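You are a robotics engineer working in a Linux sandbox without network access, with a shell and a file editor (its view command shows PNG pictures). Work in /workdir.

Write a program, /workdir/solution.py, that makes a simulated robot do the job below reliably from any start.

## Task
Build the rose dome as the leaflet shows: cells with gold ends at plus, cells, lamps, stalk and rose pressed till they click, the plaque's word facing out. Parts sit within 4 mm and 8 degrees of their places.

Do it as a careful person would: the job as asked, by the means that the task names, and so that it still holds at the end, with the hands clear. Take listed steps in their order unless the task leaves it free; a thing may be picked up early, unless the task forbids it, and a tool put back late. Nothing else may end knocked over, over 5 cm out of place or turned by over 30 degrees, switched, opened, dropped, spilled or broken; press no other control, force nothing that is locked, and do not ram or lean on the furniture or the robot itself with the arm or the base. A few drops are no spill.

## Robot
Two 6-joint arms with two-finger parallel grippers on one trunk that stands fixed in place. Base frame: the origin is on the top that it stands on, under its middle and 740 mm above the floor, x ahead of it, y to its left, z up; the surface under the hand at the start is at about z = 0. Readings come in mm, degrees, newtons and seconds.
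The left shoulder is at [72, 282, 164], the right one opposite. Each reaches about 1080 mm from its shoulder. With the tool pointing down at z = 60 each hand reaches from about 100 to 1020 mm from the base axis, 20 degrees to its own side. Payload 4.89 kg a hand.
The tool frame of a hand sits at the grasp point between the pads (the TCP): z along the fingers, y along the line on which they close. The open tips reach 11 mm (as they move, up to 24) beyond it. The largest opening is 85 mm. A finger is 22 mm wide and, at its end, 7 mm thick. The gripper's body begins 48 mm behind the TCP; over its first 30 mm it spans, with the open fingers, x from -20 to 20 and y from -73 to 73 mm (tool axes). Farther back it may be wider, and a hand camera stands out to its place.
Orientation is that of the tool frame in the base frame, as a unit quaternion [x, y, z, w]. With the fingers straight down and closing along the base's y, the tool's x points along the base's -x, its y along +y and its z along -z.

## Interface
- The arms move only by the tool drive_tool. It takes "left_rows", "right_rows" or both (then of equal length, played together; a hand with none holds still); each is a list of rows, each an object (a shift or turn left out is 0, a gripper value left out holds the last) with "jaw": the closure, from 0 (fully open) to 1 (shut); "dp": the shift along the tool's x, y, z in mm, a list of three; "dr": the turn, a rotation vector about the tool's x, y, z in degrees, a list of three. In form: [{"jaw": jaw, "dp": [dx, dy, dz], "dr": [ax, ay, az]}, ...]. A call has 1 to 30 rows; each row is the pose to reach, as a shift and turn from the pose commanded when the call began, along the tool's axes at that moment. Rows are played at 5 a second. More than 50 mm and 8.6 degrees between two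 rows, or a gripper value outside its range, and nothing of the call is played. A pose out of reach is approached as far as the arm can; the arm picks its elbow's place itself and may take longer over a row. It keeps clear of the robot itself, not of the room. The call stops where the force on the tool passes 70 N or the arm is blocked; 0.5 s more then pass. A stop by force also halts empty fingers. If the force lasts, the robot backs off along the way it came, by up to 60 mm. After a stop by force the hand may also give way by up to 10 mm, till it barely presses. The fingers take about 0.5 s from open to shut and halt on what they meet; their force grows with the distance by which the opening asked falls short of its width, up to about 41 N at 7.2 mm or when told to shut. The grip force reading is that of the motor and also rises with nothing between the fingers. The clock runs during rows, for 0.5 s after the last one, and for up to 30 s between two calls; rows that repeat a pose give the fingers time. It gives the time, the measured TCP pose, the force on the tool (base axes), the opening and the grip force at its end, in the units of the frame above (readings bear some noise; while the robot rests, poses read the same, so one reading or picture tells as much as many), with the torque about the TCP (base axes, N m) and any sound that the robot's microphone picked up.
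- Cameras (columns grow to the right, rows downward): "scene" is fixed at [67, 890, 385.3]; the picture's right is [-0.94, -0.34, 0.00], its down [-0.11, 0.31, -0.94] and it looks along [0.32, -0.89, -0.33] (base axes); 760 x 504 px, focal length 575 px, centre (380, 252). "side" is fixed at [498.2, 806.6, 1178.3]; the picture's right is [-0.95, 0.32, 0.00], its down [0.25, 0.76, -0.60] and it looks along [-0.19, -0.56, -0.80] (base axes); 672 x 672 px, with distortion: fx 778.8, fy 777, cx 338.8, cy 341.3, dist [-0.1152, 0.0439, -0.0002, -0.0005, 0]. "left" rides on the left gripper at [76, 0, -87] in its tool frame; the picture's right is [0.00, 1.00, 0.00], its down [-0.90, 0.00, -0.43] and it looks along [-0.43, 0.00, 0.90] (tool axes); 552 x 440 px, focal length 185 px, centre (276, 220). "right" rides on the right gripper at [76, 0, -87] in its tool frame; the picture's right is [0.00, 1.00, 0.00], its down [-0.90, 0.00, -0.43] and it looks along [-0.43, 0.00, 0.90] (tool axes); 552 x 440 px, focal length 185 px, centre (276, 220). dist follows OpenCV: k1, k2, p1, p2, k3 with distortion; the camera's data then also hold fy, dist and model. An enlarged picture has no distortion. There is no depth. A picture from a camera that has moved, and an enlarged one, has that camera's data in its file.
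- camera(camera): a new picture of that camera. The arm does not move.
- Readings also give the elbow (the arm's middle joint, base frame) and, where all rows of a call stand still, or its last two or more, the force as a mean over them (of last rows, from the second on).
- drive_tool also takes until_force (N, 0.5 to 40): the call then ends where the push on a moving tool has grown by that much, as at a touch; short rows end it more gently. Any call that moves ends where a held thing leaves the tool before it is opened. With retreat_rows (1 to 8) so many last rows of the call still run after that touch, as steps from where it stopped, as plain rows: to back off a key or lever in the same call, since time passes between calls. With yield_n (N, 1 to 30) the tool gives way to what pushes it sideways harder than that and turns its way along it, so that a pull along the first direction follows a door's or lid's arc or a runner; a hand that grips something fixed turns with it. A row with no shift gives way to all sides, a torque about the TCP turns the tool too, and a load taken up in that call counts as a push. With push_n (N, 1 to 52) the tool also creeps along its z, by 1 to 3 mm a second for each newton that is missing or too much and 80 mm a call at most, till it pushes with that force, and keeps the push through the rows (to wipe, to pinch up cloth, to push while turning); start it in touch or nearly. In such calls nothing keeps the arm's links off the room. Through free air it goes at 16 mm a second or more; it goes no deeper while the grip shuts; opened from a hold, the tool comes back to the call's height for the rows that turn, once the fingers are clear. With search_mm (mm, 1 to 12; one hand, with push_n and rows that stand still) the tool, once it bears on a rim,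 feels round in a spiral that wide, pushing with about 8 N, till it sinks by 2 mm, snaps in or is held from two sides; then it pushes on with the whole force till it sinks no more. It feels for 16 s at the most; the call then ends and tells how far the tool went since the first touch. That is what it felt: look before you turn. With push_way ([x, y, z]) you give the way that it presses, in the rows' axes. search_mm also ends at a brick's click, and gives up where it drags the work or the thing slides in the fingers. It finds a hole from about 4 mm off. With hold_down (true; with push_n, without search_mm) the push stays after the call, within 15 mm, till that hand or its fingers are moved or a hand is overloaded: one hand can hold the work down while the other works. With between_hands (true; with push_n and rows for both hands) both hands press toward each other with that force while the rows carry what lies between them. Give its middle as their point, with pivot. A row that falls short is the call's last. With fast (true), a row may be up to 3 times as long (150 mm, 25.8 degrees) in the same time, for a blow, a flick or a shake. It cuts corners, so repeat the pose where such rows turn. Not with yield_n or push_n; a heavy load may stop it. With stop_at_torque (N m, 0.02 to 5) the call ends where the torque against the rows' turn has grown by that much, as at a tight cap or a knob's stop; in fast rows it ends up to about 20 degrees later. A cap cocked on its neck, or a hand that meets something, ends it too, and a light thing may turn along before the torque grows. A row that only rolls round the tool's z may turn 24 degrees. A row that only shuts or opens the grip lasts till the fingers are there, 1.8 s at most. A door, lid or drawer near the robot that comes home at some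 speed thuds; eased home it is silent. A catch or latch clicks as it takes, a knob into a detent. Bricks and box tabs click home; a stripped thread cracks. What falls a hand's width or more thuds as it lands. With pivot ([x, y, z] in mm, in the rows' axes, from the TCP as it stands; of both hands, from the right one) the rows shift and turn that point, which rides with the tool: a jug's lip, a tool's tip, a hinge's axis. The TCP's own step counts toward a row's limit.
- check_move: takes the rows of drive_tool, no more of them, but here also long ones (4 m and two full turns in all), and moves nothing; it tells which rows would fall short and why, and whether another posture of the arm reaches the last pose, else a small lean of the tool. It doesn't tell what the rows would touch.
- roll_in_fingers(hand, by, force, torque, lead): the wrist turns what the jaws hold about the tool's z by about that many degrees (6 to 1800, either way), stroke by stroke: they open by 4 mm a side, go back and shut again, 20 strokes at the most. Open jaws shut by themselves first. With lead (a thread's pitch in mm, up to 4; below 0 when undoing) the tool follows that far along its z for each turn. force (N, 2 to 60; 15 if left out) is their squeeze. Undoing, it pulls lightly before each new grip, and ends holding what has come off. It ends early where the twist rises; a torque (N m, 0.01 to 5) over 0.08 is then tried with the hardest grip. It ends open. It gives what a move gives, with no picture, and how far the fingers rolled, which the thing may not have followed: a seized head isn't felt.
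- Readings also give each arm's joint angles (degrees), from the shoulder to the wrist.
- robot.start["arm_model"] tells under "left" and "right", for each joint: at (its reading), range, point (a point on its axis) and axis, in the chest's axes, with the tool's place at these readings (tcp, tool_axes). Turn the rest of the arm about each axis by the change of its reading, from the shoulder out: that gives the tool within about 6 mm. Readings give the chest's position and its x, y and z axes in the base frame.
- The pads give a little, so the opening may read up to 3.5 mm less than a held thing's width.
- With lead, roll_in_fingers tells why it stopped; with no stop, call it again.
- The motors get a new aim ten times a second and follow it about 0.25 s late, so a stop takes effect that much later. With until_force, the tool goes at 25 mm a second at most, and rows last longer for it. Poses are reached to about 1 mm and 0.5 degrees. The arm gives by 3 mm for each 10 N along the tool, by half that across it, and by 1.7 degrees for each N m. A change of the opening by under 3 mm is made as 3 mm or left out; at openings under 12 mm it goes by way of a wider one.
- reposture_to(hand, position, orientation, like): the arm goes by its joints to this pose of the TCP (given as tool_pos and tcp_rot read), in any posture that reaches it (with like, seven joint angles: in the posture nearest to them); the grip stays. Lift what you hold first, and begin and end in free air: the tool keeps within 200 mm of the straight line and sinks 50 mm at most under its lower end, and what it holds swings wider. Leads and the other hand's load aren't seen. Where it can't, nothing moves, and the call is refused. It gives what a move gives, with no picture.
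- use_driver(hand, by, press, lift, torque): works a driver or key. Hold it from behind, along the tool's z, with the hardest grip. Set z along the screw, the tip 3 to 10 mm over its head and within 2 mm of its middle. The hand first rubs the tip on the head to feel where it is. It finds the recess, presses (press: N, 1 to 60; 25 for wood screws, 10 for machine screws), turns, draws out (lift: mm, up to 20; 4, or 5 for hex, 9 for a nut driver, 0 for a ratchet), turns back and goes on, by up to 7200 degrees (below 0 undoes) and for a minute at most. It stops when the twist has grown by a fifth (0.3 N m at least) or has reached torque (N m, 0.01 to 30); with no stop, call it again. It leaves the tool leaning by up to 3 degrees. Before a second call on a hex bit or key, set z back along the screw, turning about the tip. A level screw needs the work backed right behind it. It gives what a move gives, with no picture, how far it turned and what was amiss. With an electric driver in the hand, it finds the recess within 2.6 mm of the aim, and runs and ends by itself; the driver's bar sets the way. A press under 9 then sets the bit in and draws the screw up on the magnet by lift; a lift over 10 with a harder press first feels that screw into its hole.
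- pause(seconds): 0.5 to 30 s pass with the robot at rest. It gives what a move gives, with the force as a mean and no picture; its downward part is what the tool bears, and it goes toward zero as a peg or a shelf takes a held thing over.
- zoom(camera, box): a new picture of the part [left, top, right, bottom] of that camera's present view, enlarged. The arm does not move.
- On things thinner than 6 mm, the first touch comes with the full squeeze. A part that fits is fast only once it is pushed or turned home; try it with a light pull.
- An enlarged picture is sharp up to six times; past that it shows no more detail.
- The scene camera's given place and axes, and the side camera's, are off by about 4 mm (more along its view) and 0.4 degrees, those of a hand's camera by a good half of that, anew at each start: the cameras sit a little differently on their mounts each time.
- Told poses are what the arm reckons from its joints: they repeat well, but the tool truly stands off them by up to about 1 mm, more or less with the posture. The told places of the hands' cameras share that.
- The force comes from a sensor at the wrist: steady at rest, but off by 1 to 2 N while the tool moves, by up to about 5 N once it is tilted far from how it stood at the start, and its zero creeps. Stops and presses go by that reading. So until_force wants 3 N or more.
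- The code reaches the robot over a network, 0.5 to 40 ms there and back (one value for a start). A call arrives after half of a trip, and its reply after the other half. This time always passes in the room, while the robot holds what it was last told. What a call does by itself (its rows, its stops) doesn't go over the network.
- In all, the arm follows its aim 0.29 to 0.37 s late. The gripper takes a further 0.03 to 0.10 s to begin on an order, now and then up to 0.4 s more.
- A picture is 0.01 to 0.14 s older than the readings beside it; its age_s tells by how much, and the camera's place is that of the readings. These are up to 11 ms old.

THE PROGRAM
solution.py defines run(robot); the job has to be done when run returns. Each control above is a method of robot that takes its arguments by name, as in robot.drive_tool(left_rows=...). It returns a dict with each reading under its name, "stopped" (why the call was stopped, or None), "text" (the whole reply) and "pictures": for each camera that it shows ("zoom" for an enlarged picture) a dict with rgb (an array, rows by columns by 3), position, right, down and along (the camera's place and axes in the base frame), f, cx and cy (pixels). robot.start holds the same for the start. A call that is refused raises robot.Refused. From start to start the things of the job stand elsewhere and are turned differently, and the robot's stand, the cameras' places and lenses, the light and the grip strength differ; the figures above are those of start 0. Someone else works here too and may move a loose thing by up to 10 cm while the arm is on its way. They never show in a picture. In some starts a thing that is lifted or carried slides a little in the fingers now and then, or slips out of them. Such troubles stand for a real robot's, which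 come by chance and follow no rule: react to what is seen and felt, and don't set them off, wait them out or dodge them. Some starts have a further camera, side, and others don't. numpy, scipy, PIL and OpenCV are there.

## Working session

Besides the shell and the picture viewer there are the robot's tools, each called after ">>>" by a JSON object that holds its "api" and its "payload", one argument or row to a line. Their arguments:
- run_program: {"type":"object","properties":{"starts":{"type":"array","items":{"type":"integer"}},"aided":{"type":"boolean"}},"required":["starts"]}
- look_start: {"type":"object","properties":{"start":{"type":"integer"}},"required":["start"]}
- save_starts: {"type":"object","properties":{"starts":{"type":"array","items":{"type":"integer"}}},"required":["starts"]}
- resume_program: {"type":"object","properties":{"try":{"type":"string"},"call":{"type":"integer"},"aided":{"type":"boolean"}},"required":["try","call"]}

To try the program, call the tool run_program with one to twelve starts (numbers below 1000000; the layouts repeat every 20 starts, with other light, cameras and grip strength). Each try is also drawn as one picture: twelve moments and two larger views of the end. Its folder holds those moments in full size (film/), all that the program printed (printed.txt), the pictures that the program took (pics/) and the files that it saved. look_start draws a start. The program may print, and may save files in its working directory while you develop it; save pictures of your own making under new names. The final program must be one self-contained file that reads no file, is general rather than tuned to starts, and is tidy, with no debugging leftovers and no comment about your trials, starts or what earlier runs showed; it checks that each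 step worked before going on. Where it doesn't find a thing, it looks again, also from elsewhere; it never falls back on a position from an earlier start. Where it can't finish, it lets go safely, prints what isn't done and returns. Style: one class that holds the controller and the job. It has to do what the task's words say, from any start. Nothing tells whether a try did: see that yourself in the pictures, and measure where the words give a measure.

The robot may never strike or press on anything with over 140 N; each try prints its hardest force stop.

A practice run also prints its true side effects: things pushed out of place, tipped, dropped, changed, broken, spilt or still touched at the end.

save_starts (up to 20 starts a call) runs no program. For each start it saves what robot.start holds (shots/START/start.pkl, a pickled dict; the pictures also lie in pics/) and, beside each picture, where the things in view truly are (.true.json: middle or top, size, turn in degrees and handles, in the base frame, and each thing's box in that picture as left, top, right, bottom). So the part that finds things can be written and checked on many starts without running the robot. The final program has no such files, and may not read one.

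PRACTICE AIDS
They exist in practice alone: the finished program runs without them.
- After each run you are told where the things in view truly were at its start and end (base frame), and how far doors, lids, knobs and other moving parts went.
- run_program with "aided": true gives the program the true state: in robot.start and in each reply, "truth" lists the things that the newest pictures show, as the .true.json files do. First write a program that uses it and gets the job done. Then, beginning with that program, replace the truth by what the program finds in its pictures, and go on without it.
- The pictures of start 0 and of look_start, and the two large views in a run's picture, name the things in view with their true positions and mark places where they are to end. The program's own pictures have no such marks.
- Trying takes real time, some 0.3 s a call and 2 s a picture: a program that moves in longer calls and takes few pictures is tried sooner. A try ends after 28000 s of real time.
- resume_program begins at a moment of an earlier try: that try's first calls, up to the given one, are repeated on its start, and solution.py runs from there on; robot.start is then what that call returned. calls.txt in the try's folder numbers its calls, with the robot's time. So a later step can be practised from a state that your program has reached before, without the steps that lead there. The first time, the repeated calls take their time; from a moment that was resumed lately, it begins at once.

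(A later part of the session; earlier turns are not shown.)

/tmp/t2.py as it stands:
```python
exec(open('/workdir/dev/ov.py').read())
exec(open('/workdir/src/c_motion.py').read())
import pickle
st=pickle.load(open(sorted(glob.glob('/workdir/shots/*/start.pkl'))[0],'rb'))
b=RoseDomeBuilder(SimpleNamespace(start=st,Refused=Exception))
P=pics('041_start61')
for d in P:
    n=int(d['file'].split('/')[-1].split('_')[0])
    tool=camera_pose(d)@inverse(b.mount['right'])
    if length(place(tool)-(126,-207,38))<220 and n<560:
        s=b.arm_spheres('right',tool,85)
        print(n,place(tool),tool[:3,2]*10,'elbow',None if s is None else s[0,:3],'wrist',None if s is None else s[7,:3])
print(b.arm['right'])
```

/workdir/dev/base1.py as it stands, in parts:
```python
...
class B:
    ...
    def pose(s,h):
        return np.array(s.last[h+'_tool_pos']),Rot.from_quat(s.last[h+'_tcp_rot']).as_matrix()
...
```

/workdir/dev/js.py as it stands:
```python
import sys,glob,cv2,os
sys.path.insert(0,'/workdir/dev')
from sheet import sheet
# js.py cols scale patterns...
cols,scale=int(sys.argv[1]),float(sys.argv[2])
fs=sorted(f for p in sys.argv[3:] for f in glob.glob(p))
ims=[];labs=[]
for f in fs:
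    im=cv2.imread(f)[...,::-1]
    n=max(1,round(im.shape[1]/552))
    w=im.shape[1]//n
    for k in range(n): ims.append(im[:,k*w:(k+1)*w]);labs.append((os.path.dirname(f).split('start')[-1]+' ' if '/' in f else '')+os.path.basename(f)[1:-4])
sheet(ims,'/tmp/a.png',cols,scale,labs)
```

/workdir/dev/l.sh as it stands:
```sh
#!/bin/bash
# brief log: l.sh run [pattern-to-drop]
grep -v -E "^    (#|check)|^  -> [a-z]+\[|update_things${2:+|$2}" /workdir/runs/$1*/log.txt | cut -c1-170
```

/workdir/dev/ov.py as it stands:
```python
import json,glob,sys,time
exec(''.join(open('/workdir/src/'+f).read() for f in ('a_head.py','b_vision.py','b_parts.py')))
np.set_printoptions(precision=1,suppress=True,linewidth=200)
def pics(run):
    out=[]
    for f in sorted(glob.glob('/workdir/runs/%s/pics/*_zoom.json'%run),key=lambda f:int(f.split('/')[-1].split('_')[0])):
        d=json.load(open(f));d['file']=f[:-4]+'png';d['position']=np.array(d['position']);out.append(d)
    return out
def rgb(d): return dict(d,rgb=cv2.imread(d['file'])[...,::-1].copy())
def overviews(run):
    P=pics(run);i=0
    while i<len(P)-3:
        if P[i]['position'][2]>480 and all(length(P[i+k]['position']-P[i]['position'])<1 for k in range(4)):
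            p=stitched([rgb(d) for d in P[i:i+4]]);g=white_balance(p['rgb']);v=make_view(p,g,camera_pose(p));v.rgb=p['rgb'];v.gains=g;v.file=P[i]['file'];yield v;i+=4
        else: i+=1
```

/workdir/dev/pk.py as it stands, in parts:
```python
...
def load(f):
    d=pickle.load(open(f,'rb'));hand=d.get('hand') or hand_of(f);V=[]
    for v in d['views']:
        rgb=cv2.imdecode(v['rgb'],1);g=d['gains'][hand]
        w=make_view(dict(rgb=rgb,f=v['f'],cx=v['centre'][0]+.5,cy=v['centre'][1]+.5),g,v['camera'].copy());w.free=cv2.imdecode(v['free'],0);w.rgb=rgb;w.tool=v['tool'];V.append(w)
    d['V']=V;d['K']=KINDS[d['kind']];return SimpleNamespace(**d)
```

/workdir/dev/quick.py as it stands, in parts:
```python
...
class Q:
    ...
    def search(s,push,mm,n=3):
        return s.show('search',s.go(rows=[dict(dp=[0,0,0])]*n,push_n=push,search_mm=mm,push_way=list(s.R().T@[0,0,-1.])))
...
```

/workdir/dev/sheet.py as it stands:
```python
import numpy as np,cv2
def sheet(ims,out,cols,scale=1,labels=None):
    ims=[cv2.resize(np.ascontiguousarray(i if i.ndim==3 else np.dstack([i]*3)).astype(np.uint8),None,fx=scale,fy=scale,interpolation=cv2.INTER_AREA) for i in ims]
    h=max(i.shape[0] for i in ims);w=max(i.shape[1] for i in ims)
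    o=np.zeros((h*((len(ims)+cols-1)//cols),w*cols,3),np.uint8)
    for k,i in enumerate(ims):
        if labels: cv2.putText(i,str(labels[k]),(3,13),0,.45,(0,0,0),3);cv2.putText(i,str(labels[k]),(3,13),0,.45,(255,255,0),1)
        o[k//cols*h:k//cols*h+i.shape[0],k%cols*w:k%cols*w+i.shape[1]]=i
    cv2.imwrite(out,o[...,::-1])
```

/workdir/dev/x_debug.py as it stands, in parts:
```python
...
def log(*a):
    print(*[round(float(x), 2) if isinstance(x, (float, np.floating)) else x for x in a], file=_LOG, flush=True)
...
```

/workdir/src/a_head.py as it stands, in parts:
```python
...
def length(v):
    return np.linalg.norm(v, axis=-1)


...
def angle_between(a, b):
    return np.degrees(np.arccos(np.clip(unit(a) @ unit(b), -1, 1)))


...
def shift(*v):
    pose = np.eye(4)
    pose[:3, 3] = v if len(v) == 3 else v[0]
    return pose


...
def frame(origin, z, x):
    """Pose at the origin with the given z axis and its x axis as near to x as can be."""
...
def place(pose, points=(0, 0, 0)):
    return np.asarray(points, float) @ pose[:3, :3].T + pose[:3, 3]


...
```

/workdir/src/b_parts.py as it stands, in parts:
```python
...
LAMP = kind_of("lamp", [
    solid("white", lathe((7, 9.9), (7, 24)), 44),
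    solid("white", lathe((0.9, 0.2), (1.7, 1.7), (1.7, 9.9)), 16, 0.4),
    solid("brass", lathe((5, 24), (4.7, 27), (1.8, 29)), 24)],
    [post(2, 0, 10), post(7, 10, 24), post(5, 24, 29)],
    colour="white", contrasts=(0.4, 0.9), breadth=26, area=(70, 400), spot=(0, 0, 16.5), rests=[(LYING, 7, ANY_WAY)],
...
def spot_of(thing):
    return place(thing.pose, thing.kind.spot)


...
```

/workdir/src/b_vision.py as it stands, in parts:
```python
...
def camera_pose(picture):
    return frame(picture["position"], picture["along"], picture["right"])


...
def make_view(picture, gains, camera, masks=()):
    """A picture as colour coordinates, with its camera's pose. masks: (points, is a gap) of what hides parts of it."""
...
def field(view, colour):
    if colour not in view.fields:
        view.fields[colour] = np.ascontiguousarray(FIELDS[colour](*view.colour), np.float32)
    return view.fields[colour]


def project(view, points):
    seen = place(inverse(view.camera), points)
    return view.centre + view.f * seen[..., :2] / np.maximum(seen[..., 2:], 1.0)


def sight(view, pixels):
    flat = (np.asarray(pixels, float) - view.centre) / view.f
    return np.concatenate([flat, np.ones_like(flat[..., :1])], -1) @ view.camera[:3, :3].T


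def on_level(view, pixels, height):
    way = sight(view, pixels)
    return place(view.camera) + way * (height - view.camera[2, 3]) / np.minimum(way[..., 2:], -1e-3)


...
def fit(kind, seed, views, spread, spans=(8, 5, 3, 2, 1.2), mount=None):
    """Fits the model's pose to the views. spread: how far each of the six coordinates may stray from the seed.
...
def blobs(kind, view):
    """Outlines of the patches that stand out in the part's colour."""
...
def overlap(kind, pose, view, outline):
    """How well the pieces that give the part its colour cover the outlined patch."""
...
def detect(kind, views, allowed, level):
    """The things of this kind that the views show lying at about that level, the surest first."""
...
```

```bash
cd /workdir; sed -i 's/<220 and n<560/<260 and n>400/' /tmp/t2.py; python3 /tmp/t2.py | head -8; ls runs/041_start61/pics | tail -3; cat dev/quick.py | head -50
```

```text
494 [ 339.9 -158.4  135.9] [ 2.7  2.5 -9.3] elbow [ -80.9 -460.1  563.1] wrist [ 220.2 -374.5  327.1]
498 [ 338.3 -143.2  134.7] [ 2.6 -2.7 -9.3] elbow [  34.1 -440.6  587.8] wrist [ 281.5 -243.9  355.9]
505 [ 346.2 -152.7  117.3] [ -0.   0. -10.] elbow [  11.7 -440.4  585.8] wrist [ 306.4 -316.1  359.3]
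557 [ 346.8 -185.2  103.3] [ -0.  -0. -10.] elbow [  -1.6 -440.2  584.1] wrist [ 294.2 -343.6  345.7]
560 [ 336.2 -267.1   97.1] [ 3.2  1.8 -9.3] elbow [-169.6 -389.7  520.5] wrist [ 145.7 -431.5  291.3]
563 [ 337.4 -252.7   96.8] [ 1.8 -3.3 -9.3] elbow [ -10.8 -450.5  582. ] wrist [ 255.  -336.2  317.6]
568 [ 342.6 -261.5   87. ] [ -0.   -0.1 -10. ] elbow [ -49.3 -429.9  574.7] wrist [ 255.2 -402.6  329.2]
602 [ 150.4 -133.3  118.4] [  0.  -0. -10.] elbow [ -58.7 -543.8  553. ] wrist [ 177.7 -297.2  360.7]
759_zoom.png
762_zoom.json
762_zoom.png
import numpy as np
from scipy.spatial.transform import Rotation as Rot
np.set_printoptions(precision=1,suppress=True)
class Q:
    def __init__(s,robot,h): s.r=robot;s.h=h;s.L=robot.start
    def R(s): return Rot.from_quat(s.L[s.h+'_tcp_rot']).as_matrix()
    def show(s,t,r):
        h=s.h;s.L=r;print(t,'t%.0f'%r['time'],r[h+'_tool_pos'],'F',r[h+'_contact_force'],'w',r[h+'_width'],r[h+'_finger_force'],(r['stopped'] or '')[:260],r.get('heard') or '',{k:v for k,v in r.items() if not k.startswith(('left_','right_','chest','left j','right j','stop','heard')) and k not in('text','pictures','time','truth')} or '');return r
    def go(s,**k): return s.r.drive_tool(**{(s.h+'_rows' if a=='rows' else a):b for a,b in k.items()})
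    def jaw(s,w): return s.show('jaw%s'%w,s.go(rows=[dict(jaw=1-w/85)]*3))
    def by(s,d,n=2,**k):
        dp=s.R().T@np.array(d,float)
        return s.show('by%s'%np.array(d),s.go(rows=[dict(dp=list(dp*(i+1)/n)) for i in range(n)]+[dict(dp=list(dp))],**k))
    def search(s,push,mm,n=3):
        return s.show('search',s.go(rows=[dict(dp=[0,0,0])]*n,push_n=push,search_mm=mm,push_way=list(s.R().T@[0,0,-1.])))
    def truth(s,*names):
        T=[]
        for c in ('left','right','scene'):
            T=s.r.camera(camera=c)['truth']
            if all(any(n in t['name'] for t in T) for n in names): break
        for t in T:
            if any(n in t['name'] for n in names): print('  T',t['name'],t['centre'],t['yaw'],t['tilt'])
```

```bash
cd /workdir; cp solution.py /tmp/sol_dbg.py; cat > solution.py <<'E'
def run(robot):
    s=robot.start
    print({k:v for k,v in s.items() if k.startswith('right')})
    robot.camera(camera='scene')
    try: robot.camera(camera='side')
    except Exception as e: print(e)
E
```

```text
(no output)
```

>>> {"api": "resume_program", "payload": {
  "try": "041_start61",
  "call": 560
}}

```text
start 61: the program ran to its end; ended at 725 s after 2 calls; force stops 0; side effects: none; picture: runs/042_start61/film.png
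truly, at the start (base frame, mm): dome base middle [354.0, 51.0, 15.0], turned 114.0 degrees; moss deck middle [514.0, 370.0, 17.0], turned -87.0 degrees; rose leaf collar middle [343.0, -262.0, 17.0], turned -92.0 degrees; brass plaque middle [263.0, -265.0, 22.0], turned -92.0 degrees; clear dome middle [471.0, -268.0, 88.0], turned -132.0 degrees; battery cell middle [256.0, 410.0, 15.0], turned -96.0 degrees; battery cell middle [246.0, 320.0, 15.0], turned -96.0 degrees; lamp plug middle [356.0, 414.0, 15.0], turned -137.0 degrees; lamp plug middle [337.0, 262.0, 15.0], turned 119.0 degrees; rose stalk middle [346.0, -152.0, 48.0], turned -92.0 degrees; velvet rose head middle [126.0, -207.0, 27.0], turned -137.0 degrees; rose dome leaflet middle [640.0, 66.0, 133.0], turned -89.0 degrees; rose dome parts board middle [359.0, 353.0, 10.0], turned -96.0 degrees; rose dome trimmings board middle [369.0, -228.0, 11.0], turned -92.0 degrees
truly, at the end (base frame, mm): dome base middle [355.0, 51.0, 15.0], turned 115.0 degrees; moss deck middle [343.0, 46.0, 33.0], turned 114.0 degrees; rose leaf collar middle [342.0, 45.0, 63.0], turned -66.0 degrees; brass plaque middle [263.0, -265.0, 22.0], turned -92.0 degrees; clear dome middle [471.0, -268.0, 88.0], turned -132.0 degrees; lamp plug middle [328.0, 78.0, 35.0], turned 71.0 degrees; lamp plug middle [358.0, 13.0, 35.0], turned 21.0 degrees; rose stalk middle [343.0, 45.0, 57.0], turned -85.0 degrees; velvet rose head middle [126.0, -207.0, 27.0], turned -137.0 degrees; rose dome trimmings board middle [369.0, -228.0, 11.0], turned -92.0 degrees
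{'right_tool_pos': [117.1, -205.3, 164.4], 'right_tcp_rot': [0.146, 0.971, -0.027, 0.189], 'right_contact_force': [0.9, -0.4, 0.4], 'right_ft_torque': [0.04, 0.08, 0.02], 'right_width': 85.2, 'right_finger_force': 0.1, 'right_joint angles': [63.5, -40.3, 0.0, 146.0, 109.7, 111.6, 79.8], 'right_elbow': [-68.9, -663.0, 488.0], "right joints allow a turn about the tool's z of": [90.0, -250.0]}
```

```bash
cd /workdir; cat > /tmp/t3.py <<'E'
exec(open('/workdir/dev/ov.py').read())
import pickle
ims=[]
for n in (1,0,5,6,9,17):
    st=pickle.load(open('/workdir/shots/%d/start.pkl'%n,'rb'))
    p=st['pictures']['scene'];v=make_view(p,(1,1,1),camera_pose(p));im=p['rgb'].copy()
    for y,c in ((-600,(255,0,0)),(-700,(0,255,0)),(-800,(0,0,255))):
        q=project(v,[(-100,y,0),(800,y,0)]).astype(int);cv2.line(im,tuple(q[0].tolist()),tuple(q[1].tolist()),c,1)
    for x,c in ((700,(255,0,0)),(800,(0,255,0))):
        q=project(v,[(x,-700,0),(x,400,0)]).astype(int);cv2.line(im,tuple(q[0].tolist()),tuple(q[1].tolist()),c,1)
    cv2.putText(im,str(n)+str(np.round(p['position'])),(5,120),0,0.6,(255,255,0),2)
    ims.append(im[100:340,100:])
cv2.imwrite('/tmp/a.png',np.vstack([np.hstack(ims[i:i+2]) for i in (0,2,4)])[...,::-1])
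E
python3 /tmp/t3.py
```

```text
(no output)
```

View /tmp/a.png

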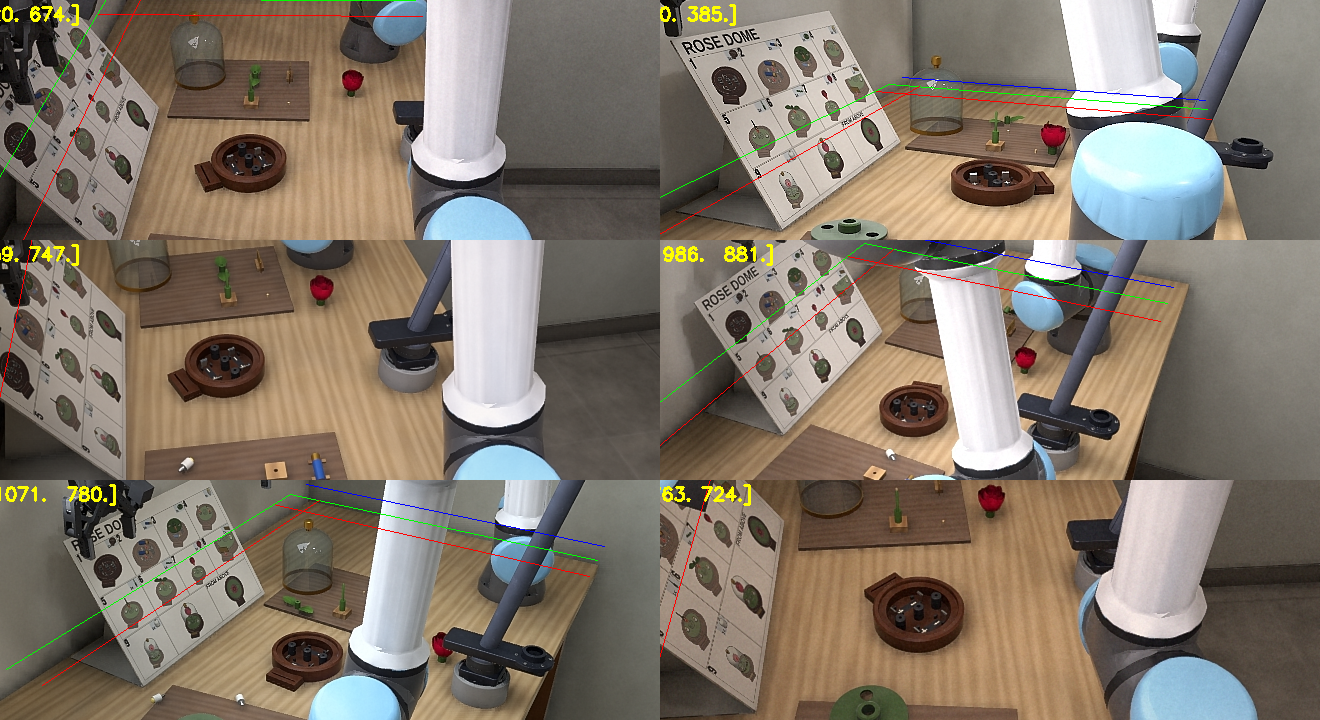

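```bash
cd /workdir; cp /tmp/sol_dbg.py solution.py; dev/l.sh 041_start68 "refit_base|calibrate" | awk '/fetch lamp/{f=1} f' | head -64 | cut -c1-150; grep -B3 "left the tool" runs/041_start68/log.txt | grep "^    #" | cut -c1-110
```

```text
#283 t381 r315 fetch lamp
  #298 examine lamp sup 0.81 moved [ 3.8  0.4 -0.6] [ 0.8 -0.3 -0. ] [324.5 195.4   7.1] err [ 0.5 -0.6  0.1] tilt 90.0/90
  #298 examine lamp sup 0.79 moved [ 0.1 -0.   0. ] [-0.  -0.2  0.3] [324.5 195.4   7.1] err [ 0.5 -0.6  0.1] tilt 90.0/90
#298 t397 r328 direct_grasp left lamp  
#298 t397 r328 direct_grasp right lamp  
  -> price 3.6 open 26 tilt 44 az 100
#302 t403 r333 pick right lamp 
  #306 pick lamp sup 0.87 moved [0.1 0.6 0.6] [-0.4  0.  -0. ] [323.7 195.9   6.9] err [-0.3 -0.1 -0.1] tilt 90.0/90
#310 t420 r342 insert right 
  #318 check_grip lamp sup 0.59 moved [-0.1  0.3  0.4] [-0.1  2.8  0.1] [409.7  39.8  64.5] err [-0.3 -0.2 -0.5] tilt 2.9/2
  !! insert the right hand was stopped: stopped in row 3 (right hand): the held thing left the tool; the commanded pose is now the measured one
  !! fetch the right hand was stopped: stopped in row 3 (right hand): the held thing left the tool; the commanded pose is now the measured one
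#329 t444 r369 recover lamp
#331 t448 r371 fetch lamp
#339 t457 r378 search_base lamp
  #348 search_base lamp sup 0.37 moved [-2.  -0.5 -3.5] [-2.4  7.3 -0.2] [409.2  39.2  33.4] err [-14.8 -12.8  -2.6] tilt 7.7/79
  #357 examine lamp sup 0.89 moved [-3.8 -0.1 -1.8] [-1.3 -0.6 -0.3] [341.2 254.1  15.1] err [0.2 0.1 0.1] tilt 89.7/90
  #357 examine lamp sup 0.89 moved [-0.  0. -0.] [ 0.  -0.  -0.4] [341.2 254.1  15.2] err [0.2 0.1 0.2] tilt 89.6/90
#357 t482 r395 direct_grasp left lamp  
  -> price 2.9 open 26 tilt 52 az -6
#359 t482 r396 pick left lamp 
  #362 pick lamp sup 0.9 moved [-0.   0.6  0.1] [ 0.6 -0.  -0. ] [341.3 254.5  15.2] err [0.3 0.5 0.2] tilt 89.7/90
#366 t497 r405 insert left 
  #374 check_grip lamp sup 0.69 moved [0.1 0.1 0.1] [ 0.2  1.1 -0.1] [409.4  39.4  64. ] err [0.4 0.4 0. ] tilt 1.7/1
  taps lamp 1 [-0.1  0.5  7.2] True
  #385 check_grip lamp sup 0.63 moved [ 0.1 -0.1 -0.2] [ 0.1  0.2 -0.1] [409.8  40.2  38.8] err [-0.2  0.2 -0.2] tilt 0.7/2
  went_in lamp touch 7.04 end [-0.2  0.3  4.3] F 22.6  True
#385 t519 r435 leave left
#385 t519 r435 let_go left 22
#388 t525 r441 secure lamp
  #390 in_place lamp sup 0.57 moved [-0.  -0.1  0.7] [ 0.7 -0.1 -0. ] [410.2  40.   39.4] err [ 0.2 -0.   0.4] tilt 0.7/1
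#390 t525 r442 press_from_above left lamp
#398 t539 r454 let_go left 0
#401 t544 r459 fetch lamp
  #422 examine lamp sup 0.17 moved [ 3.5 -6.6  0.3] [-30.8  -0.3   0.5] [ 484.2 -150.8    7.6] err [  74.2 -190.8  -27.4] tilt 89.4/1
  !! fetch the lamp is not where it seemed to be
#422 t569 r477 recover lamp
#424 t572 r478 fetch lamp
  #450 examine lamp sup 0.1 moved [-9.4  0.7 -3.2] [17.8 -0.6 -2.4] [341.2  -4.3  20.5] err [-68.8 -44.3 -14.5] tilt 89.3/1
  !! fetch the lamp is not where it seemed to be
#450 t601 r498 recover lamp
#452 t604 r500 fetch lamp
#468 t619 r511 search_base lamp
  #477 search_base lamp sup 0.4 moved [ 0.1  0.1 -2.9] [-0.2 -5.6  0.1] [348.7   5.2  34.7] err [-61.3 -34.8  -0.3] tilt 5.6/1
  #486 examine lamp sup 0.18 moved [-5.6  2.5  3.1] [ 4.7 -5.4 -0.8] [436.2  40.1  18.3] err [  9.2  -9.9 -16.7] tilt 83.3/70
  !! fetch the lamp is not where it seemed to be
#486 t643 r528 recover lamp
#488 t646 r530 fetch lamp
  #511 examine lamp sup 0.09 moved [2.5 5.5 3.2] [15.3  0.  -0.3] [381.   30.5   8.5] err [-29.   -9.5 -26.5] tilt 90.0/1
  !! fetch the lamp is not where it seemed to be
#511 t672 r549 recover lamp
#513 t675 r550 fetch lamp
#529 t691 r563 search_base lamp
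  #540 search_base lamp sup 0.44 moved [ 0.5 -0.5 -4.3] [-0.7 -5.5  0. ] [348.    5.3  33.3] err [-62.  -34.7  -1.7] tilt 5.5/1
  #549 examine lamp sup 0.05 moved [0.6 0.1 2.4] [4. 1. 0.] [350.7  18.8  10.1] err [-59.3 -21.2 -24.9] tilt 91.3/1
  !! fetch the lamp is not where it seemed to be
#549 t718 r581 recover lamp
#551 t722 r583 fetch lamp
#565 t734 r594 search_base lamp
  #576 search_base lamp sup 0.41 moved [ 0.1 -0.2 -3. ] [-1.  -5.3  0.1] [348.6   5.2  34.6] err [-61.4 -34.8  -0.4] tilt 5.4/1
  #585 examine lamp sup 0.12 moved [-0.6 -5.2  0.1] [-15.6   0.5   0.2] [381.7  32.   11.4] err [-28.3  -8.  -23.6] tilt 90.1/1
  !! fetch the lamp is not where it seemed to be
#585 t762 r613 recover lamp
#587 t766 r615 fetch lamp
    #197 l [400.3 457.4  57.1] F [ 0.   0.5 -0.2] w 42.4 0.0  
    #198 l [400.6 457.6  38.6] F [0.2 0.3 0.4] w 42.4 0.0  
    #199 l [400.7 458.2  38.5] F [0.2 0.7 0.4] w 30.4 28.8  
    #200 l [400.4 458.2  78.4] F [0.  0.5 0. ] w 0.0 23.7  stopped in row 8 (left hand): the held thing left t
    #226 l [400.3 457.2  38.7] F [-0.3  0.1  0.7] w 30.4 28.5  
    #227 l [400.3 457.2  78.6] F [ 0.2  0.4 -0.5] w 30.4 28.9  
    #230 l [436.8 378.2  95.3] F [0.5 0.4 0.1] w 0.0 16.3  stopped in row 5 (left hand): the held thing left t
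    #326 r [390.7  29.6  65. ] F [ 2.4 -0.6  1.8] w 13.1 28.5  TOUCH
    #327 r [391.4  28.1  67.9] F [ 1.9 -0.8  0.5] w 13.1 28.4  
    #328 r [391.6  27.6  63.5] F [ 2.7 -1.2  0.4] w 12.3 28.9  TOUCH
    #329 r [391.6  28.5  70.1] F [ 2.  -0.5  0.2] w 0.0 23.7  stopped in row 3 (right hand): the held thing le
```

```bash
cd /workdir; awk '/^#302 /{f=1} /^#329 /{f=0} f' runs/041_start68/log.txt | grep -v check: | cut -c1-130; awk '/pick left deck/{f=1} /fetch lamp/{f=0} f' runs/041_start68/log.txt | grep -v -E "check:|update|-> dome" | cut -c1-130 | head -30; python3 dev/js.py 3 0.75 'runs/041_start68/v0318*' 'runs/041_start68/v0348*'
```

```text
#302 t403 r333 pick right lamp 
    #304 r [315.4 228.2  82. ] F [-0.7 -0.2 -0.4] w 26.0 0.0  
    #305 r [313.1 247.3  58.7] F [-1.   0.2 -0.1] w 26.0 0.1  
  #306 pick lamp sup 0.87 moved [0.1 0.6 0.6] [-0.4  0.  -0. ] [323.7 195.9   6.9] err [-0.3 -0.1 -0.1] tilt 90.0/90
    #307 r [317.3 227.9  39. ] F [-1.   0.6 -0.4] w 26.0 0.0  
    #308 r [320.8 216.8  26.8] F [-1.   0.5 -0.4] w 26.0 0.1  
    #309 r [320.8 216.9  26.4] F [-0.9  0.   2.2] w 14.1 29.1  
    #310 r [321.1 216.   66.2] F [-1.3  0.1 -0.9] w 14.1 29.3  
#310 t420 r342 insert right 
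    #313 r [394.1  30.1 155.1] F [1.8 0.1 0.5] w 13.7 28.8  
  #314 refit_base base sup 0.96 moved [ 0.6 -0.5 -0.4] [ 0.  -0.  -0.2] [371.1  33.7  14.6] err [-0.9 -0.3 -0.4] tilt 0.0/0 dyaw -
    #316 r [392.7  29.8  85.9] F [ 1.8 -0.9  1.1] w 13.7 28.7  
  #317 refit_base base sup 0.81 moved [ 0.2  0.  -0.4] [ 0.  -0.  -0.1] [371.   33.6  14.6] err [-1.  -0.4 -0.4] tilt 0.0/0 dyaw -
  #318 check_grip lamp sup 0.59 moved [-0.1  0.3  0.4] [-0.1  2.8  0.1] [409.7  39.8  64.5] err [-0.3 -0.2 -0.5] tilt 2.9/2
    #319 r [391.4  29.9  85.9] F [ 1.9 -0.6  0.8] w 13.7 29.1  
    #320 r [391.3  29.8  70.7] F [ 1.7 -0.3  1.3] w 13.7 28.2  
    #321 r [390.4  28.5  67.1] F [ 1.8 -0.8  0.5] w 13.7 29.2  
    #322 r [390.4  28.4  62.7] F [ 2.2 -1.   1.6] w 13.1 28.9  TOUCH
    #323 r [391.8  29.4  67.6] F [ 2.2 -0.8  0.7] w 13.1 28.7  
    #324 r [391.4  29.1  65.1] F [ 1.9 -0.7  1.7] w 13.1 28.8  TOUCH
    #325 r [390.5  30.   67.5] F [ 1.6 -0.4  0.5] w 13.1 29.1  
    #326 r [390.7  29.6  65. ] F [ 2.4 -0.6  1.8] w 13.1 28.5  TOUCH
    #327 r [391.4  28.1  67.9] F [ 1.9 -0.8  0.5] w 13.1 28.4  
    #328 r [391.6  27.6  63.5] F [ 2.7 -1.2  0.4] w 12.3 28.9  TOUCH
    #329 r [391.6  28.5  70.1] F [ 2.  -0.5  0.2] w 0.0 23.7  stopped in row 3 (right hand): the held thing left the tool; the com
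  !! insert the right hand was stopped: stopped in row 3 (right hand): the held thing left the tool; the commanded pose is now the
  !! fetch the right hand was stopped: stopped in row 3 (right hand): the held thing left the tool; the commanded pose is now the 
#192 t258 r213 pick left deck 
    #194 l [400.4 457.4  83.6] F [0.  0.5 0.5] w 42.4 0.0  
    #195 l [400.4 457.4  83.6] F [0.2 0.4 0.3] w 42.4 0.1  
  #196 pick deck sup 0.98 moved [ 0.3 -0.4 -0. ] [ 0.1 -0.1 -0. ] [400.3 457.5  16.7] err [-0.7 -0.5 -0.3] tilt 0.1/0 dyaw -0.3
    #197 l [400.3 457.4  57.1] F [ 0.   0.5 -0.2] w 42.4 0.0  
    #198 l [400.6 457.6  38.6] F [0.2 0.3 0.4] w 42.4 0.0  
    #199 l [400.7 458.2  38.5] F [0.2 0.7 0.4] w 30.4 28.8  
    #200 l [400.4 458.2  78.4] F [0.  0.5 0. ] w 0.0 23.7  stopped in row 8 (left hand): the held thing left the tool; the command
  !! pick the left hand was stopped: stopped in row 8 (left hand): the held thing left the tool; the commanded pose is now the mea
  !! fetch the left hand was stopped: stopped in row 8 (left hand): the held thing left the tool; the commanded pose is now the me
#200 t274 r225 recover deck
#202 t278 r227 fetch deck
  #217 examine deck sup 0.86 moved [-0.9  0.8 -0.9] [0.3 0.4 0.1] [400.6 457.8  16.6] err [-0.4 -0.2 -0.4] tilt 0.0/0 dyaw -0.3
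  #217 examine deck sup 0.85 moved [-0.  0. -0.] [ 0. -0.  0.] [400.6 457.8  16.6] err [-0.4 -0.2 -0.4] tilt 0.0/0 dyaw -0.2
#217 t294 r242 direct_grasp left deck  
  -> price 0.6 open 42 tilt 0 az 82
#219 t294 r242 pick left deck 
    #221 l [400.5 458.4  84.1] F [0.1 0.6 0.1] w 42.0 0.1  
    #222 l [400.5 458.4  84.2] F [-0.1  0.3  0.1] w 42.0 0.0  
  #223 pick deck sup 0.97 moved [ 0.3 -0.3  0.3] [ 0.  -0.1  0.1] [400.2 457.5  16.9] err [-0.8 -0.5 -0.1] tilt 0.1/0 dyaw -0.1
    #224 l [400.  457.3  57.2] F [-0.1  0.4 -0.2] w 42.0 0.1  
    #225 l [400.4 457.2  38.6] F [0.1 0.4 0.4] w 42.0 0.0  
    #226 l [400.3 457.2  38.7] F [-0.3  0.1  0.7] w 30.4 28.5  
    #227 l [400.3 457.2  78.6] F [ 0.2  0.4 -0.5] w 30.4 28.9  
#227 t311 r254 insert left 
    #230 l [436.8 378.2  95.3] F [0.5 0.4 0.1] w 0.0 16.3  stopped in row 5 (left hand): the held thing left the tool; the command
  !! insert the left hand was stopped: stopped in row 5 (left hand): the held thing left the tool; the commanded pose is now the m
  !! fetch the left hand was stopped: stopped in row 5 (left hand): the held thing left the tool; the commanded pose is now the me
#230 t313 r255 recover deck
#232 t317 r258 fetch deck
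```

View /tmp/a.png

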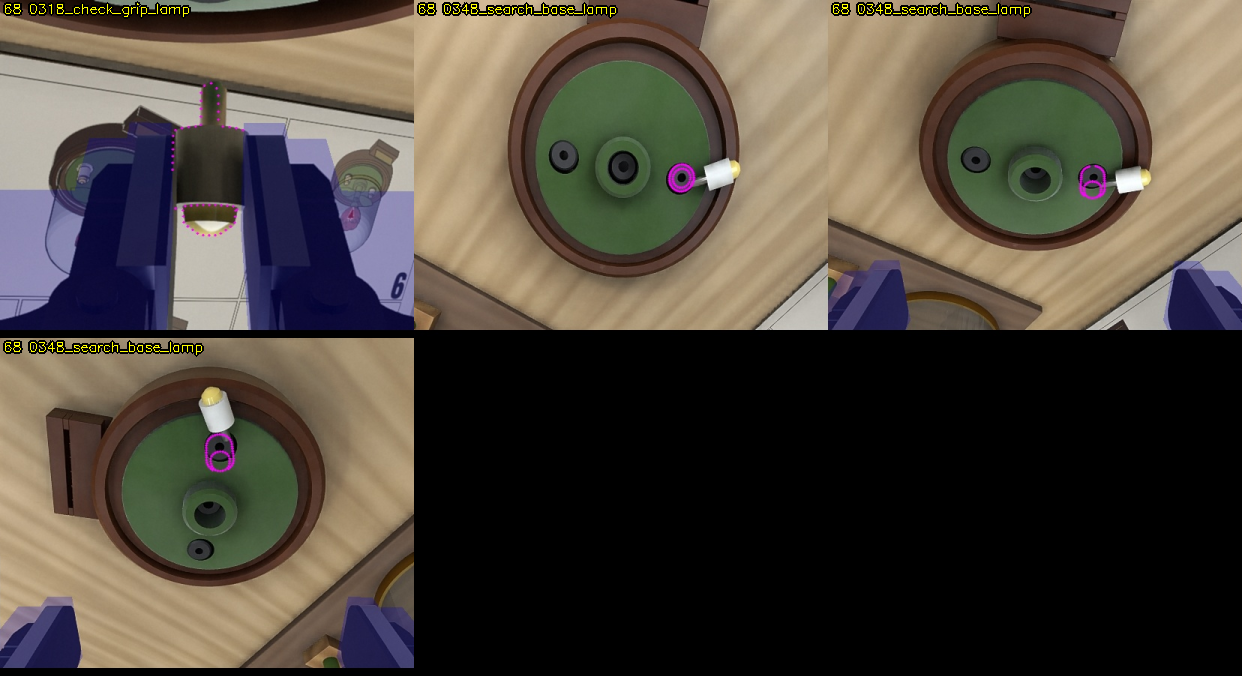

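```bash
cd /workdir; cat > dev/lampstat.py <<'E'
import glob,re,sys
for f in sorted(sum([glob.glob('/workdir/runs/%s*/log.txt'%p) for p in sys.argv[1:]],[])):
    L=open(f).read().split('\n');g=''
    for i,l in enumerate(L):
        if '-> price' in l: g=l.split('open')[1]
        if re.search(r'pick (left|right) lamp',l):
            ws=[];info='';ins=0
            for m in L[i+1:i+90]:
                r=re.search(r' w ([\d.]+) ([\d.]+)',m)
                if r and float(r.group(2))>10 and (not ws or abs(ws[-1]-float(r.group(1)))>0.15): ws.append(float(r.group(1)))
                if 'pick lamp' in m: info+=' z'+m.split('[')[3].split(']')[0].split()[-1]
                if 'check_grip' in m: info+=' cg'+re.sub(r'\s+',' ',m.split('moved')[1].split(']')[1])+']'
                if 'taps' in m: info+=' taps'+m.split()[2]
                if 'went_in' in m: info+=' F'+m.split('F')[1][:12]
                if 'let_go' in m or '!!' in m: break
            print(f.split('/')[3][1:],g,ws,info[:110])
E
python3 dev/lampstat.py 040 041
```

```text
40_start44  42 tilt 0 az 26 [13.7]  z15.4
40_start44  26 tilt 45 az 0 [14.0]  z15.7 cg [-0. 1.8 0. ] taps5 F 11.4 click 
40_start44  26 tilt 60 az 107 [13.7]  z7.3 cg [ 0.1 1.6 -0.1] taps1 cg [ 0.1 1.2 -0. ] F 19.1  True
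40_start47  21 tilt 44 az 106 [13.5]  z14.9 cg [ 0. 1.2 -0. ] taps2 cg [ 0. 1. -0.] F 19.7  True
40_start47  26 tilt 58 az 165 [14.0]  z14.8 cg [ 0.1 1. -0.1] taps1 F 12.2 click 
40_start51  26 tilt 52 az -65 [14.0]  z15.1 cg [ 0.1 0.6 -0.1] taps1 F 11.0 click 
40_start51  26 tilt 59 az -56 [14.0]  z15.2 cg [ 0. 3.2 -0. ] taps2 F 12.3 click 
40_start52  42 tilt 0 az 80 [28.9]  z6.9
40_start52  26 tilt 60 az -54 [14.1]  z15.1 cg [-0.1 1.4 0. ] taps1 cg [-0. -0. 0.] F 19.4  True
40_start52  26 tilt 44 az 0 [14.1]  z14.9 cg [-0. 2.4 0. ] taps1 F 13.8 click 
40_start53  26 tilt 44 az 20 [14.0]  z15.4 cg [ 0.1 1.4 -0.1] taps4 F 9.9 click T
40_start53  26 tilt 44 az 20 [14.0]  z15.2
40_start53  26 tilt 51 az 0 [14.0]  z15. cg [ 0.1 1.4 -0.1] taps1 F 11.0 click 
40_start55  26 tilt 52 az -48 [13.9]  z8. cg [ 0.1 2.3 -0.1] taps2 F 11.1 click 
40_start55  26 tilt 52 az -48 [13.9]  z14.9
40_start55  26 tilt 51 az 1 [13.9]  z15. cg [ 0.1 3.1 -0.1] taps1 cg [ 0.1 2.5 -0.1] F 19.4  True
41_start60  26 tilt 52 az 1 [14.1]  z15.3 cg [-0.2 1.4 0.1] taps1 F 14.4 click 
41_start60  26 tilt 63 az -44 [14.1]  z15.3 cg [-0.3 -1.3 0.2] taps2 cg [ 0. 1.6 -0. ] F 19.1  True
41_start61  26 tilt 60 az 29 [13.9]  z15.1 cg [ 0.1 0.4 -0.1] taps1 cg [ 0.1 1.6 -0.1] F 19.9  True
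41_start61  26 tilt 60 az 29 [28.7]  z15.5
41_start61  26 tilt 44 az -0 [13.9]  z15.2
41_start61  26 tilt 44 az -0 [13.9]  z15.3
41_start61  26 tilt 45 az -1 [13.9]  z15.1 cg [ 0. 1.9 -0. ] taps1 F 12.0 click 
41_start62  26 tilt 60 az 92 [14.0]  z6.7 cg [-0.2 1.7 0.1] taps1 F 13.4 click 
41_start62  26 tilt 60 az 92 [14.0]  z6.6
41_start62  26 tilt 43 az 1 [14.0, 0.0]  z6.3
41_start62  26 tilt 43 az 1 [28.8]  z7.5
41_start62  26 tilt 42 az 2 [14.0]  z6.3 cg [-0. 2.6 0. ] taps1 cg [ 0.1 0.1 -0.1] F 18.5  True
41_start63  26 tilt 60 az -24 [14.0]  z14.9 cg [ 0.2 1. -0.1] taps1 F 11.5 click 
41_start63  26 tilt 59 az -53 []  z15.1
41_start63  26 tilt 59 az -53 [14.0, 13.6]  z15.
41_start63  26 tilt 46 az -1 [14.0, 13.6]  z7.2 cg [ 0. 0.2 -0. ] taps4 cg [-0.1 0.8 0.1] F 21.6  True
41_start65  26 tilt 61 az -138 [14.0]  z15.2 cg [ 0.2 -0.3 -0.1] taps1 cg [-0. 1.4 -0. ] F 18.2  True
41_start65  26 tilt 60 az -24 []  z14.8
41_start65  26 tilt 58 az -129 [13.6]  z14.9 cg [ 0.1 1.7 -0. ] taps1 cg [ 0. -0.8 -0. ] F 18.5  True
41_start68  26 tilt 44 az 100 [14.1, 13.7, 13.1, 12.3, 0.0]  z6.9 cg [-0.1 2.8 0.1]
41_start68  26 tilt 52 az -6 [14.1]  z15.2 cg [ 0.2 1.1 -0.1] taps1 cg [ 0.1 0.2 -0.1] F 22.6  True
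```

```bash
cd /workdir; cat > /tmp/t4.py <<'E'
exec(open('/workdir/dev/ov.py').read())
run='041_start68'
ov=list(itertools.islice(overviews(run),0,2));g=ov[1].gains
P=[d for d in pics(run) if d['position'][2]<300]
mid=np.array([379,22,28.])
sel=[]
for d in P:
    v=SimpleNamespace(camera=camera_pose(d),f=d['f'],centre=np.array([d['cx'],d['cy']]))
    q=project(v,mid)
    if abs(length(d['position']-mid)-230)<6 and length(q-(276,220))<25: sel.append(d)
print([d['file'].split('/')[-1] for d in sel])
for k in (0,3):
  views=[make_view(rgb(d),g,camera_pose(d)) for d in sel[k:k+3]]
  for level,first in itertools.product((12,28),range(3)):
    vs=views[first:]+views[:first]
    f=detect(LAMP,vs,lambda p:length((p-mid)[:2])<100,level)
    print(level,first,[(spot_of(t),round(t.score,2),int(angle_between(t.pose[:3,2],Z))) for t in f[:3]])
  true=frame((424,52,36),(0.7,0.6,0.19),Z)@shift(0,0,-14.5)
  p,s,_=fit(LAMP,true,views,(20,20,8,20,20,40));print('from truth',place(p,LAMP.spot),s,angle_between(p[:3,2],Z))
  for v in views:
    q=project(v,place(p,LAMP.spot))
    for o in blobs(LAMP,v):
        m=cv2.moments(o)
        if m['m00']>8:
            px=np.array([m['m10'],m['m01']])/m['m00']
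            if length(px-q)<40: print(' blob',px-q,int(m['m00']*(length(on_level(v,px,35)-place(v.camera))/v.f)**2/length(sight(v,px))**3),round(overlap(LAMP,p,v,o),2))
E
python3 /tmp/t4.py
```

```text
['276_zoom.png', '279_zoom.png', '282_zoom.png', '383_zoom.png', '386_zoom.png', '390_zoom.png', '518_zoom.png', '521_zoom.png', '524_zoom.png', '583_zoom.png', '586_zoom.png', '589_zoom.png', '620_zoom.png', '623_zoom.png', '626_zoom.png', '657_zoom.png', '660_zoom.png', '663_zoom.png', '697_zoom.png', '700_zoom.png', '703_zoom.png', '733_zoom.png', '737_zoom.png', '740_zoom.png', '782_zoom.png', '785_zoom.png', '788_zoom.png']
12 0 [(array([346.2,   6.4,  24.8]), np.float64(0.32), 89), (array([411.7,  40.8,  26.6]), np.float64(0.26), 89), (array([381.4,  21.9,  24. ]), np.float64(0.24), 93)]
12 1 [(array([349.2,   4. ,  23.5]), np.float64(0.32), 90), (array([412.9,  39.3,  25.2]), np.float64(0.28), 88)]
12 2 [(array([381.4,  21.9,  24. ]), np.float64(0.31), 94), (array([412.3,  39.1,  28.6]), np.float64(0.28), 85)]
28 0 [(array([346.1,   6.4,  24.9]), np.float64(0.32), 89), (array([411.6,  39.4,  27.3]), np.float64(0.27), 81), (array([378.9,  23.6,  25.2]), np.float64(0.23), 88)]
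28 1 [(array([346.2,   6.5,  24.9]), np.float64(0.3), 90), (array([411.6,  39.8,  27. ]), np.float64(0.25), 87)]
28 2 [(array([411.7,  39.6,  27.3]), np.float64(0.29), 82), (array([379.8,  23.7,  25.7]), np.float64(0.22), 88), (array([366.5,  98.7,  23.6]), np.float64(0.12), 90)]
from truth [424.1  49.6  38.8] 0.12647897431251784 78.32318794847085
 blob [17.2 12.6] 20 0.01
 blob [-37.8  -1.8] 184 0.0
 blob [ 1.2 29. ] 173 0.14
12 0 [(array([340. ,  -2.6,  19.9]), np.float64(0.24), 87), (array([378.6,  23.3,  17.2]), np.float64(0.2), 88), (array([361.6,  98.9,  13.1]), np.float64(0.1), 89)]
12 1 []
12 2 []
28 0 [(array([377.9,  24. ,  14.2]), np.float64(0.2), 90), (array([341.1,  -2.4,  30.7]), np.float64(0.2), 90), (array([356. ,  98.3,  10.1]), np.float64(0.08), 89)]
28 1 []
28 2 []
from truth [426.9  54.5  34.6] 0.6071075366455947 80.79183577478685
 blob [-20.4   4.1] 701 0.29
 blob [15.1 15. ] 564 0.45
```

```bash
cd /workdir; cat >> /tmp/t4.py <<'E'
ims=[]
for v,d in zip(views,sel[3:6]):
    im=rgb(d)['rgb']
    size = v.camera[2, 3] / v.f
    box = lambda mm: np.ones((int(mm / size) | 1,) * 2, np.uint8)
    relief = cv2.morphologyEx(field(v,'white'), cv2.MORPH_TOPHAT, box(26))
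    for o in blobs(LAMP,v): cv2.drawContours(im,[o],0,(255,0,255),1)
    ims.append(np.vstack([im,np.dstack([np.clip(relief*100,0,255).astype(np.uint8)]*3)]))
cv2.imwrite('/tmp/a.png',cv2.resize(np.hstack(ims)[...,::-1],None,fx=0.75,fy=0.75))
E
python3 /tmp/t4.py >/dev/null
```

```text
(no output)
```

View /tmp/a.png

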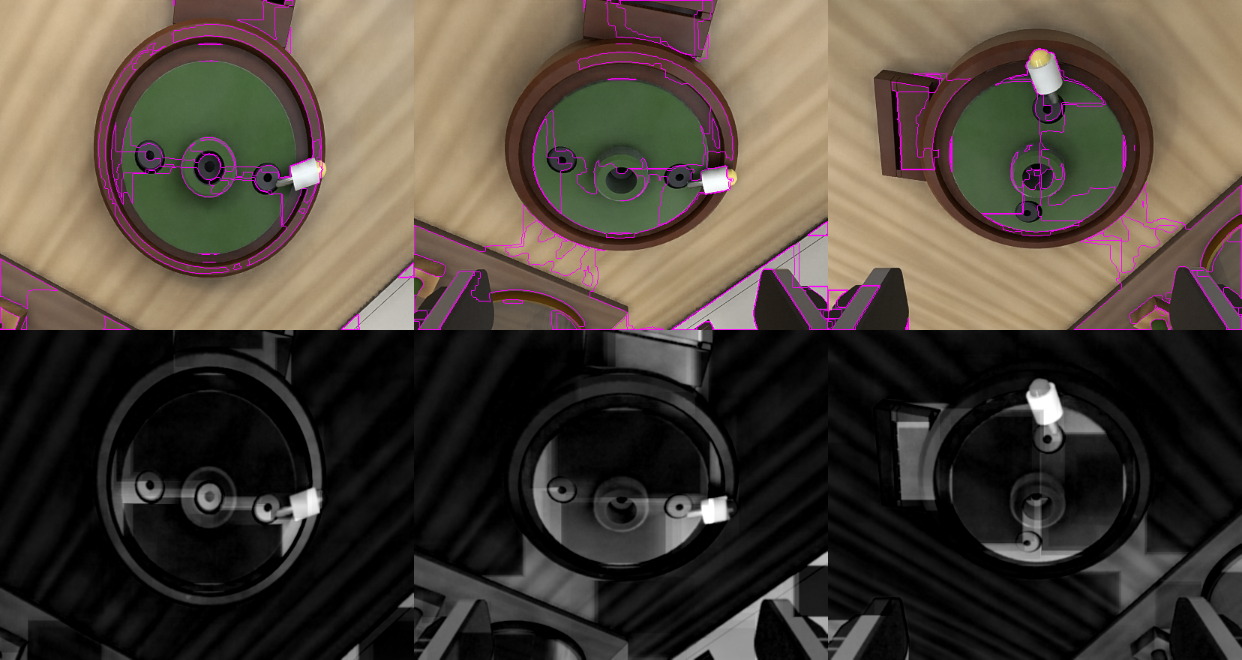

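```bash
cd /workdir; for r in 62 63 65; do echo == $r; grep -v "check:" runs/041_start$r/log.txt | grep -B7 -m3 -E "^  !! (pick|insert|let_go|press|secure|set_down|fetch the [a-z]+ is)" | grep -v -E "update|-> dome|^--" | cut -c1-140; done
```

```text
== 62
  #307 pick lamp sup 0.84 moved [0.  0.5 0.1] [ 0.6 -0.  -0. ] [378.1 219.3   6.3] err [ 0.1 -0.7 -0.7] tilt 88.9/90
    #308 l [410.4 218.8  38.5] F [ 2.  -0.8  0.2] w 26.0 0.2  
    #309 l [398.3 219.6  25.7] F [ 1.9 -0.8  0.5] w 26.0 0.1  
    #310 l [398.3 219.6  25.7] F [ 1.8 -0.8  0.9] w 14.0 28.7  
    #311 l [398.1 219.8  66.3] F [ 1.6 -0.8 -0.3] w 14.0 29.2  
#311 t424 r351 insert left 
    #314 l [283.6  80.9 146.7] F [-2.1  1.8 -0.1] w 0.0 22.4 thud stopped in row 15 (left hand): the held thing left the tool; the commanded
  !! insert the left hand was stopped: stopped in row 15 (left hand): the held thing left the tool; the commanded pose is now the measured o
== 63
  #141 pick cell sup 0.85 moved [-0.2  0.5  0.3] [ 0.1  0.1 -0. ] [246.  442.2  15.1] err [ 0.  -0.8  0.1] tilt 90.1/11
    #142 r [246.3 442.2  53.1] F [0.1 0.  0. ] w 25.9 0.2  
    #143 r [246.2 442.5  34.3] F [ 0.5 -0.4  0. ] w 25.9 0.0  
    #144 r [246.  442.6  34.4] F [-0.7 -0.2  0.6] w 14.0 32.7  
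    #145 r [246.2 442.4  74.3] F [-0.1 -0.4 -0.9] w 14.0 32.7  
#145 t202 r163 insert right 
    #148 r [277.7 204.1 111.6] F [-0.1  0.1  0.2] w 0.0 26.4  stopped in row 14 (right hand): the held thing left the tool; the commanded po
  !! insert the right hand was stopped: stopped in row 14 (right hand): the held thing left the tool; the commanded pose is now the measured
#321 t417 r335 direct_grasp left lamp  
  -> price 3.9 open 26 tilt 59 az -53
#323 t417 r336 pick left lamp 
    #325 l [330.6 415.3  54.4] F [ 0.6  0.  -0.5] w 26.2 0.0  
    #326 l [330.5 416.1  54.4] F [ 0.8 -0.5 -0.9] w 26.2 0.0  
  #327 pick lamp sup 0.85 moved [-0.2 -0.2 -0.2] [-0.5 -0.   0. ] [293.3 464.6  15.1] err [-0.7 -0.4  0.1] tilt 89.2/90
    #328 l [317.  433.6  41.4] F [ 1.  -0.4 -0.1] w 26.2 0.2  TOUCH
  !! pick the fingers met something on their way to the lamp
== 65
  #285 examine lamp sup 0.88 moved [-2.9 -1.  -1. ] [-0.7 -0.6  1. ] [245.9 333.2  14.8] err [-0.1  0.2 -0.2] tilt 90.2/90
  #285 examine lamp sup 0.87 moved [ 0. -0.  0.] [-0.  -0.1  0.3] [245.9 333.2  14.8] err [-0.1  0.2 -0.2] tilt 90.1/90
#285 t367 r311 direct_grasp left lamp  
  -> price 2.3 open 26 tilt 60 az -24
#287 t367 r313 pick left lamp 
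    #289 l [301.3 308.3  53.4] F [-0.5  0.7  0.4] w 25.5 0.2  
  #290 pick lamp sup 0.0 moved [0. 0. 0.] [0. 0. 0.] [245.9 333.2  14.8] err [13.9 54.2 -0.2] tilt 90.2/90
  !! pick the lamp is no longer where it was
  !! fetch the lamp is no longer where it was
#434 t564 r493 direct_grasp right collar  
  -> price 3.1 open 25 tilt 0 az 0
#437 t564 r494 pick right collar 
    #440 r [ 284.9 -364.6   88.2] F [-0.5  0.1 -0.2] w 24.8 0.1  
  #441 pick collar sup 0.92 moved [-0.2 -0.4 -0.1] [ 0.  -0.  -0.1] [ 284.7 -364.8   17.8] err [-0.3  0.2  0.8] tilt 0.2/0 dyaw -0.1
    #442 r [ 285.4 -364.9   61. ] F [-0.3 -0.2  0. ] w 24.8 0.2  
    #443 r [ 284.7 -364.5   46.5] F [-0.1  0.1  0.1] w 24.8 0.1  
  !! pick the right hand was stopped: out of reach
```

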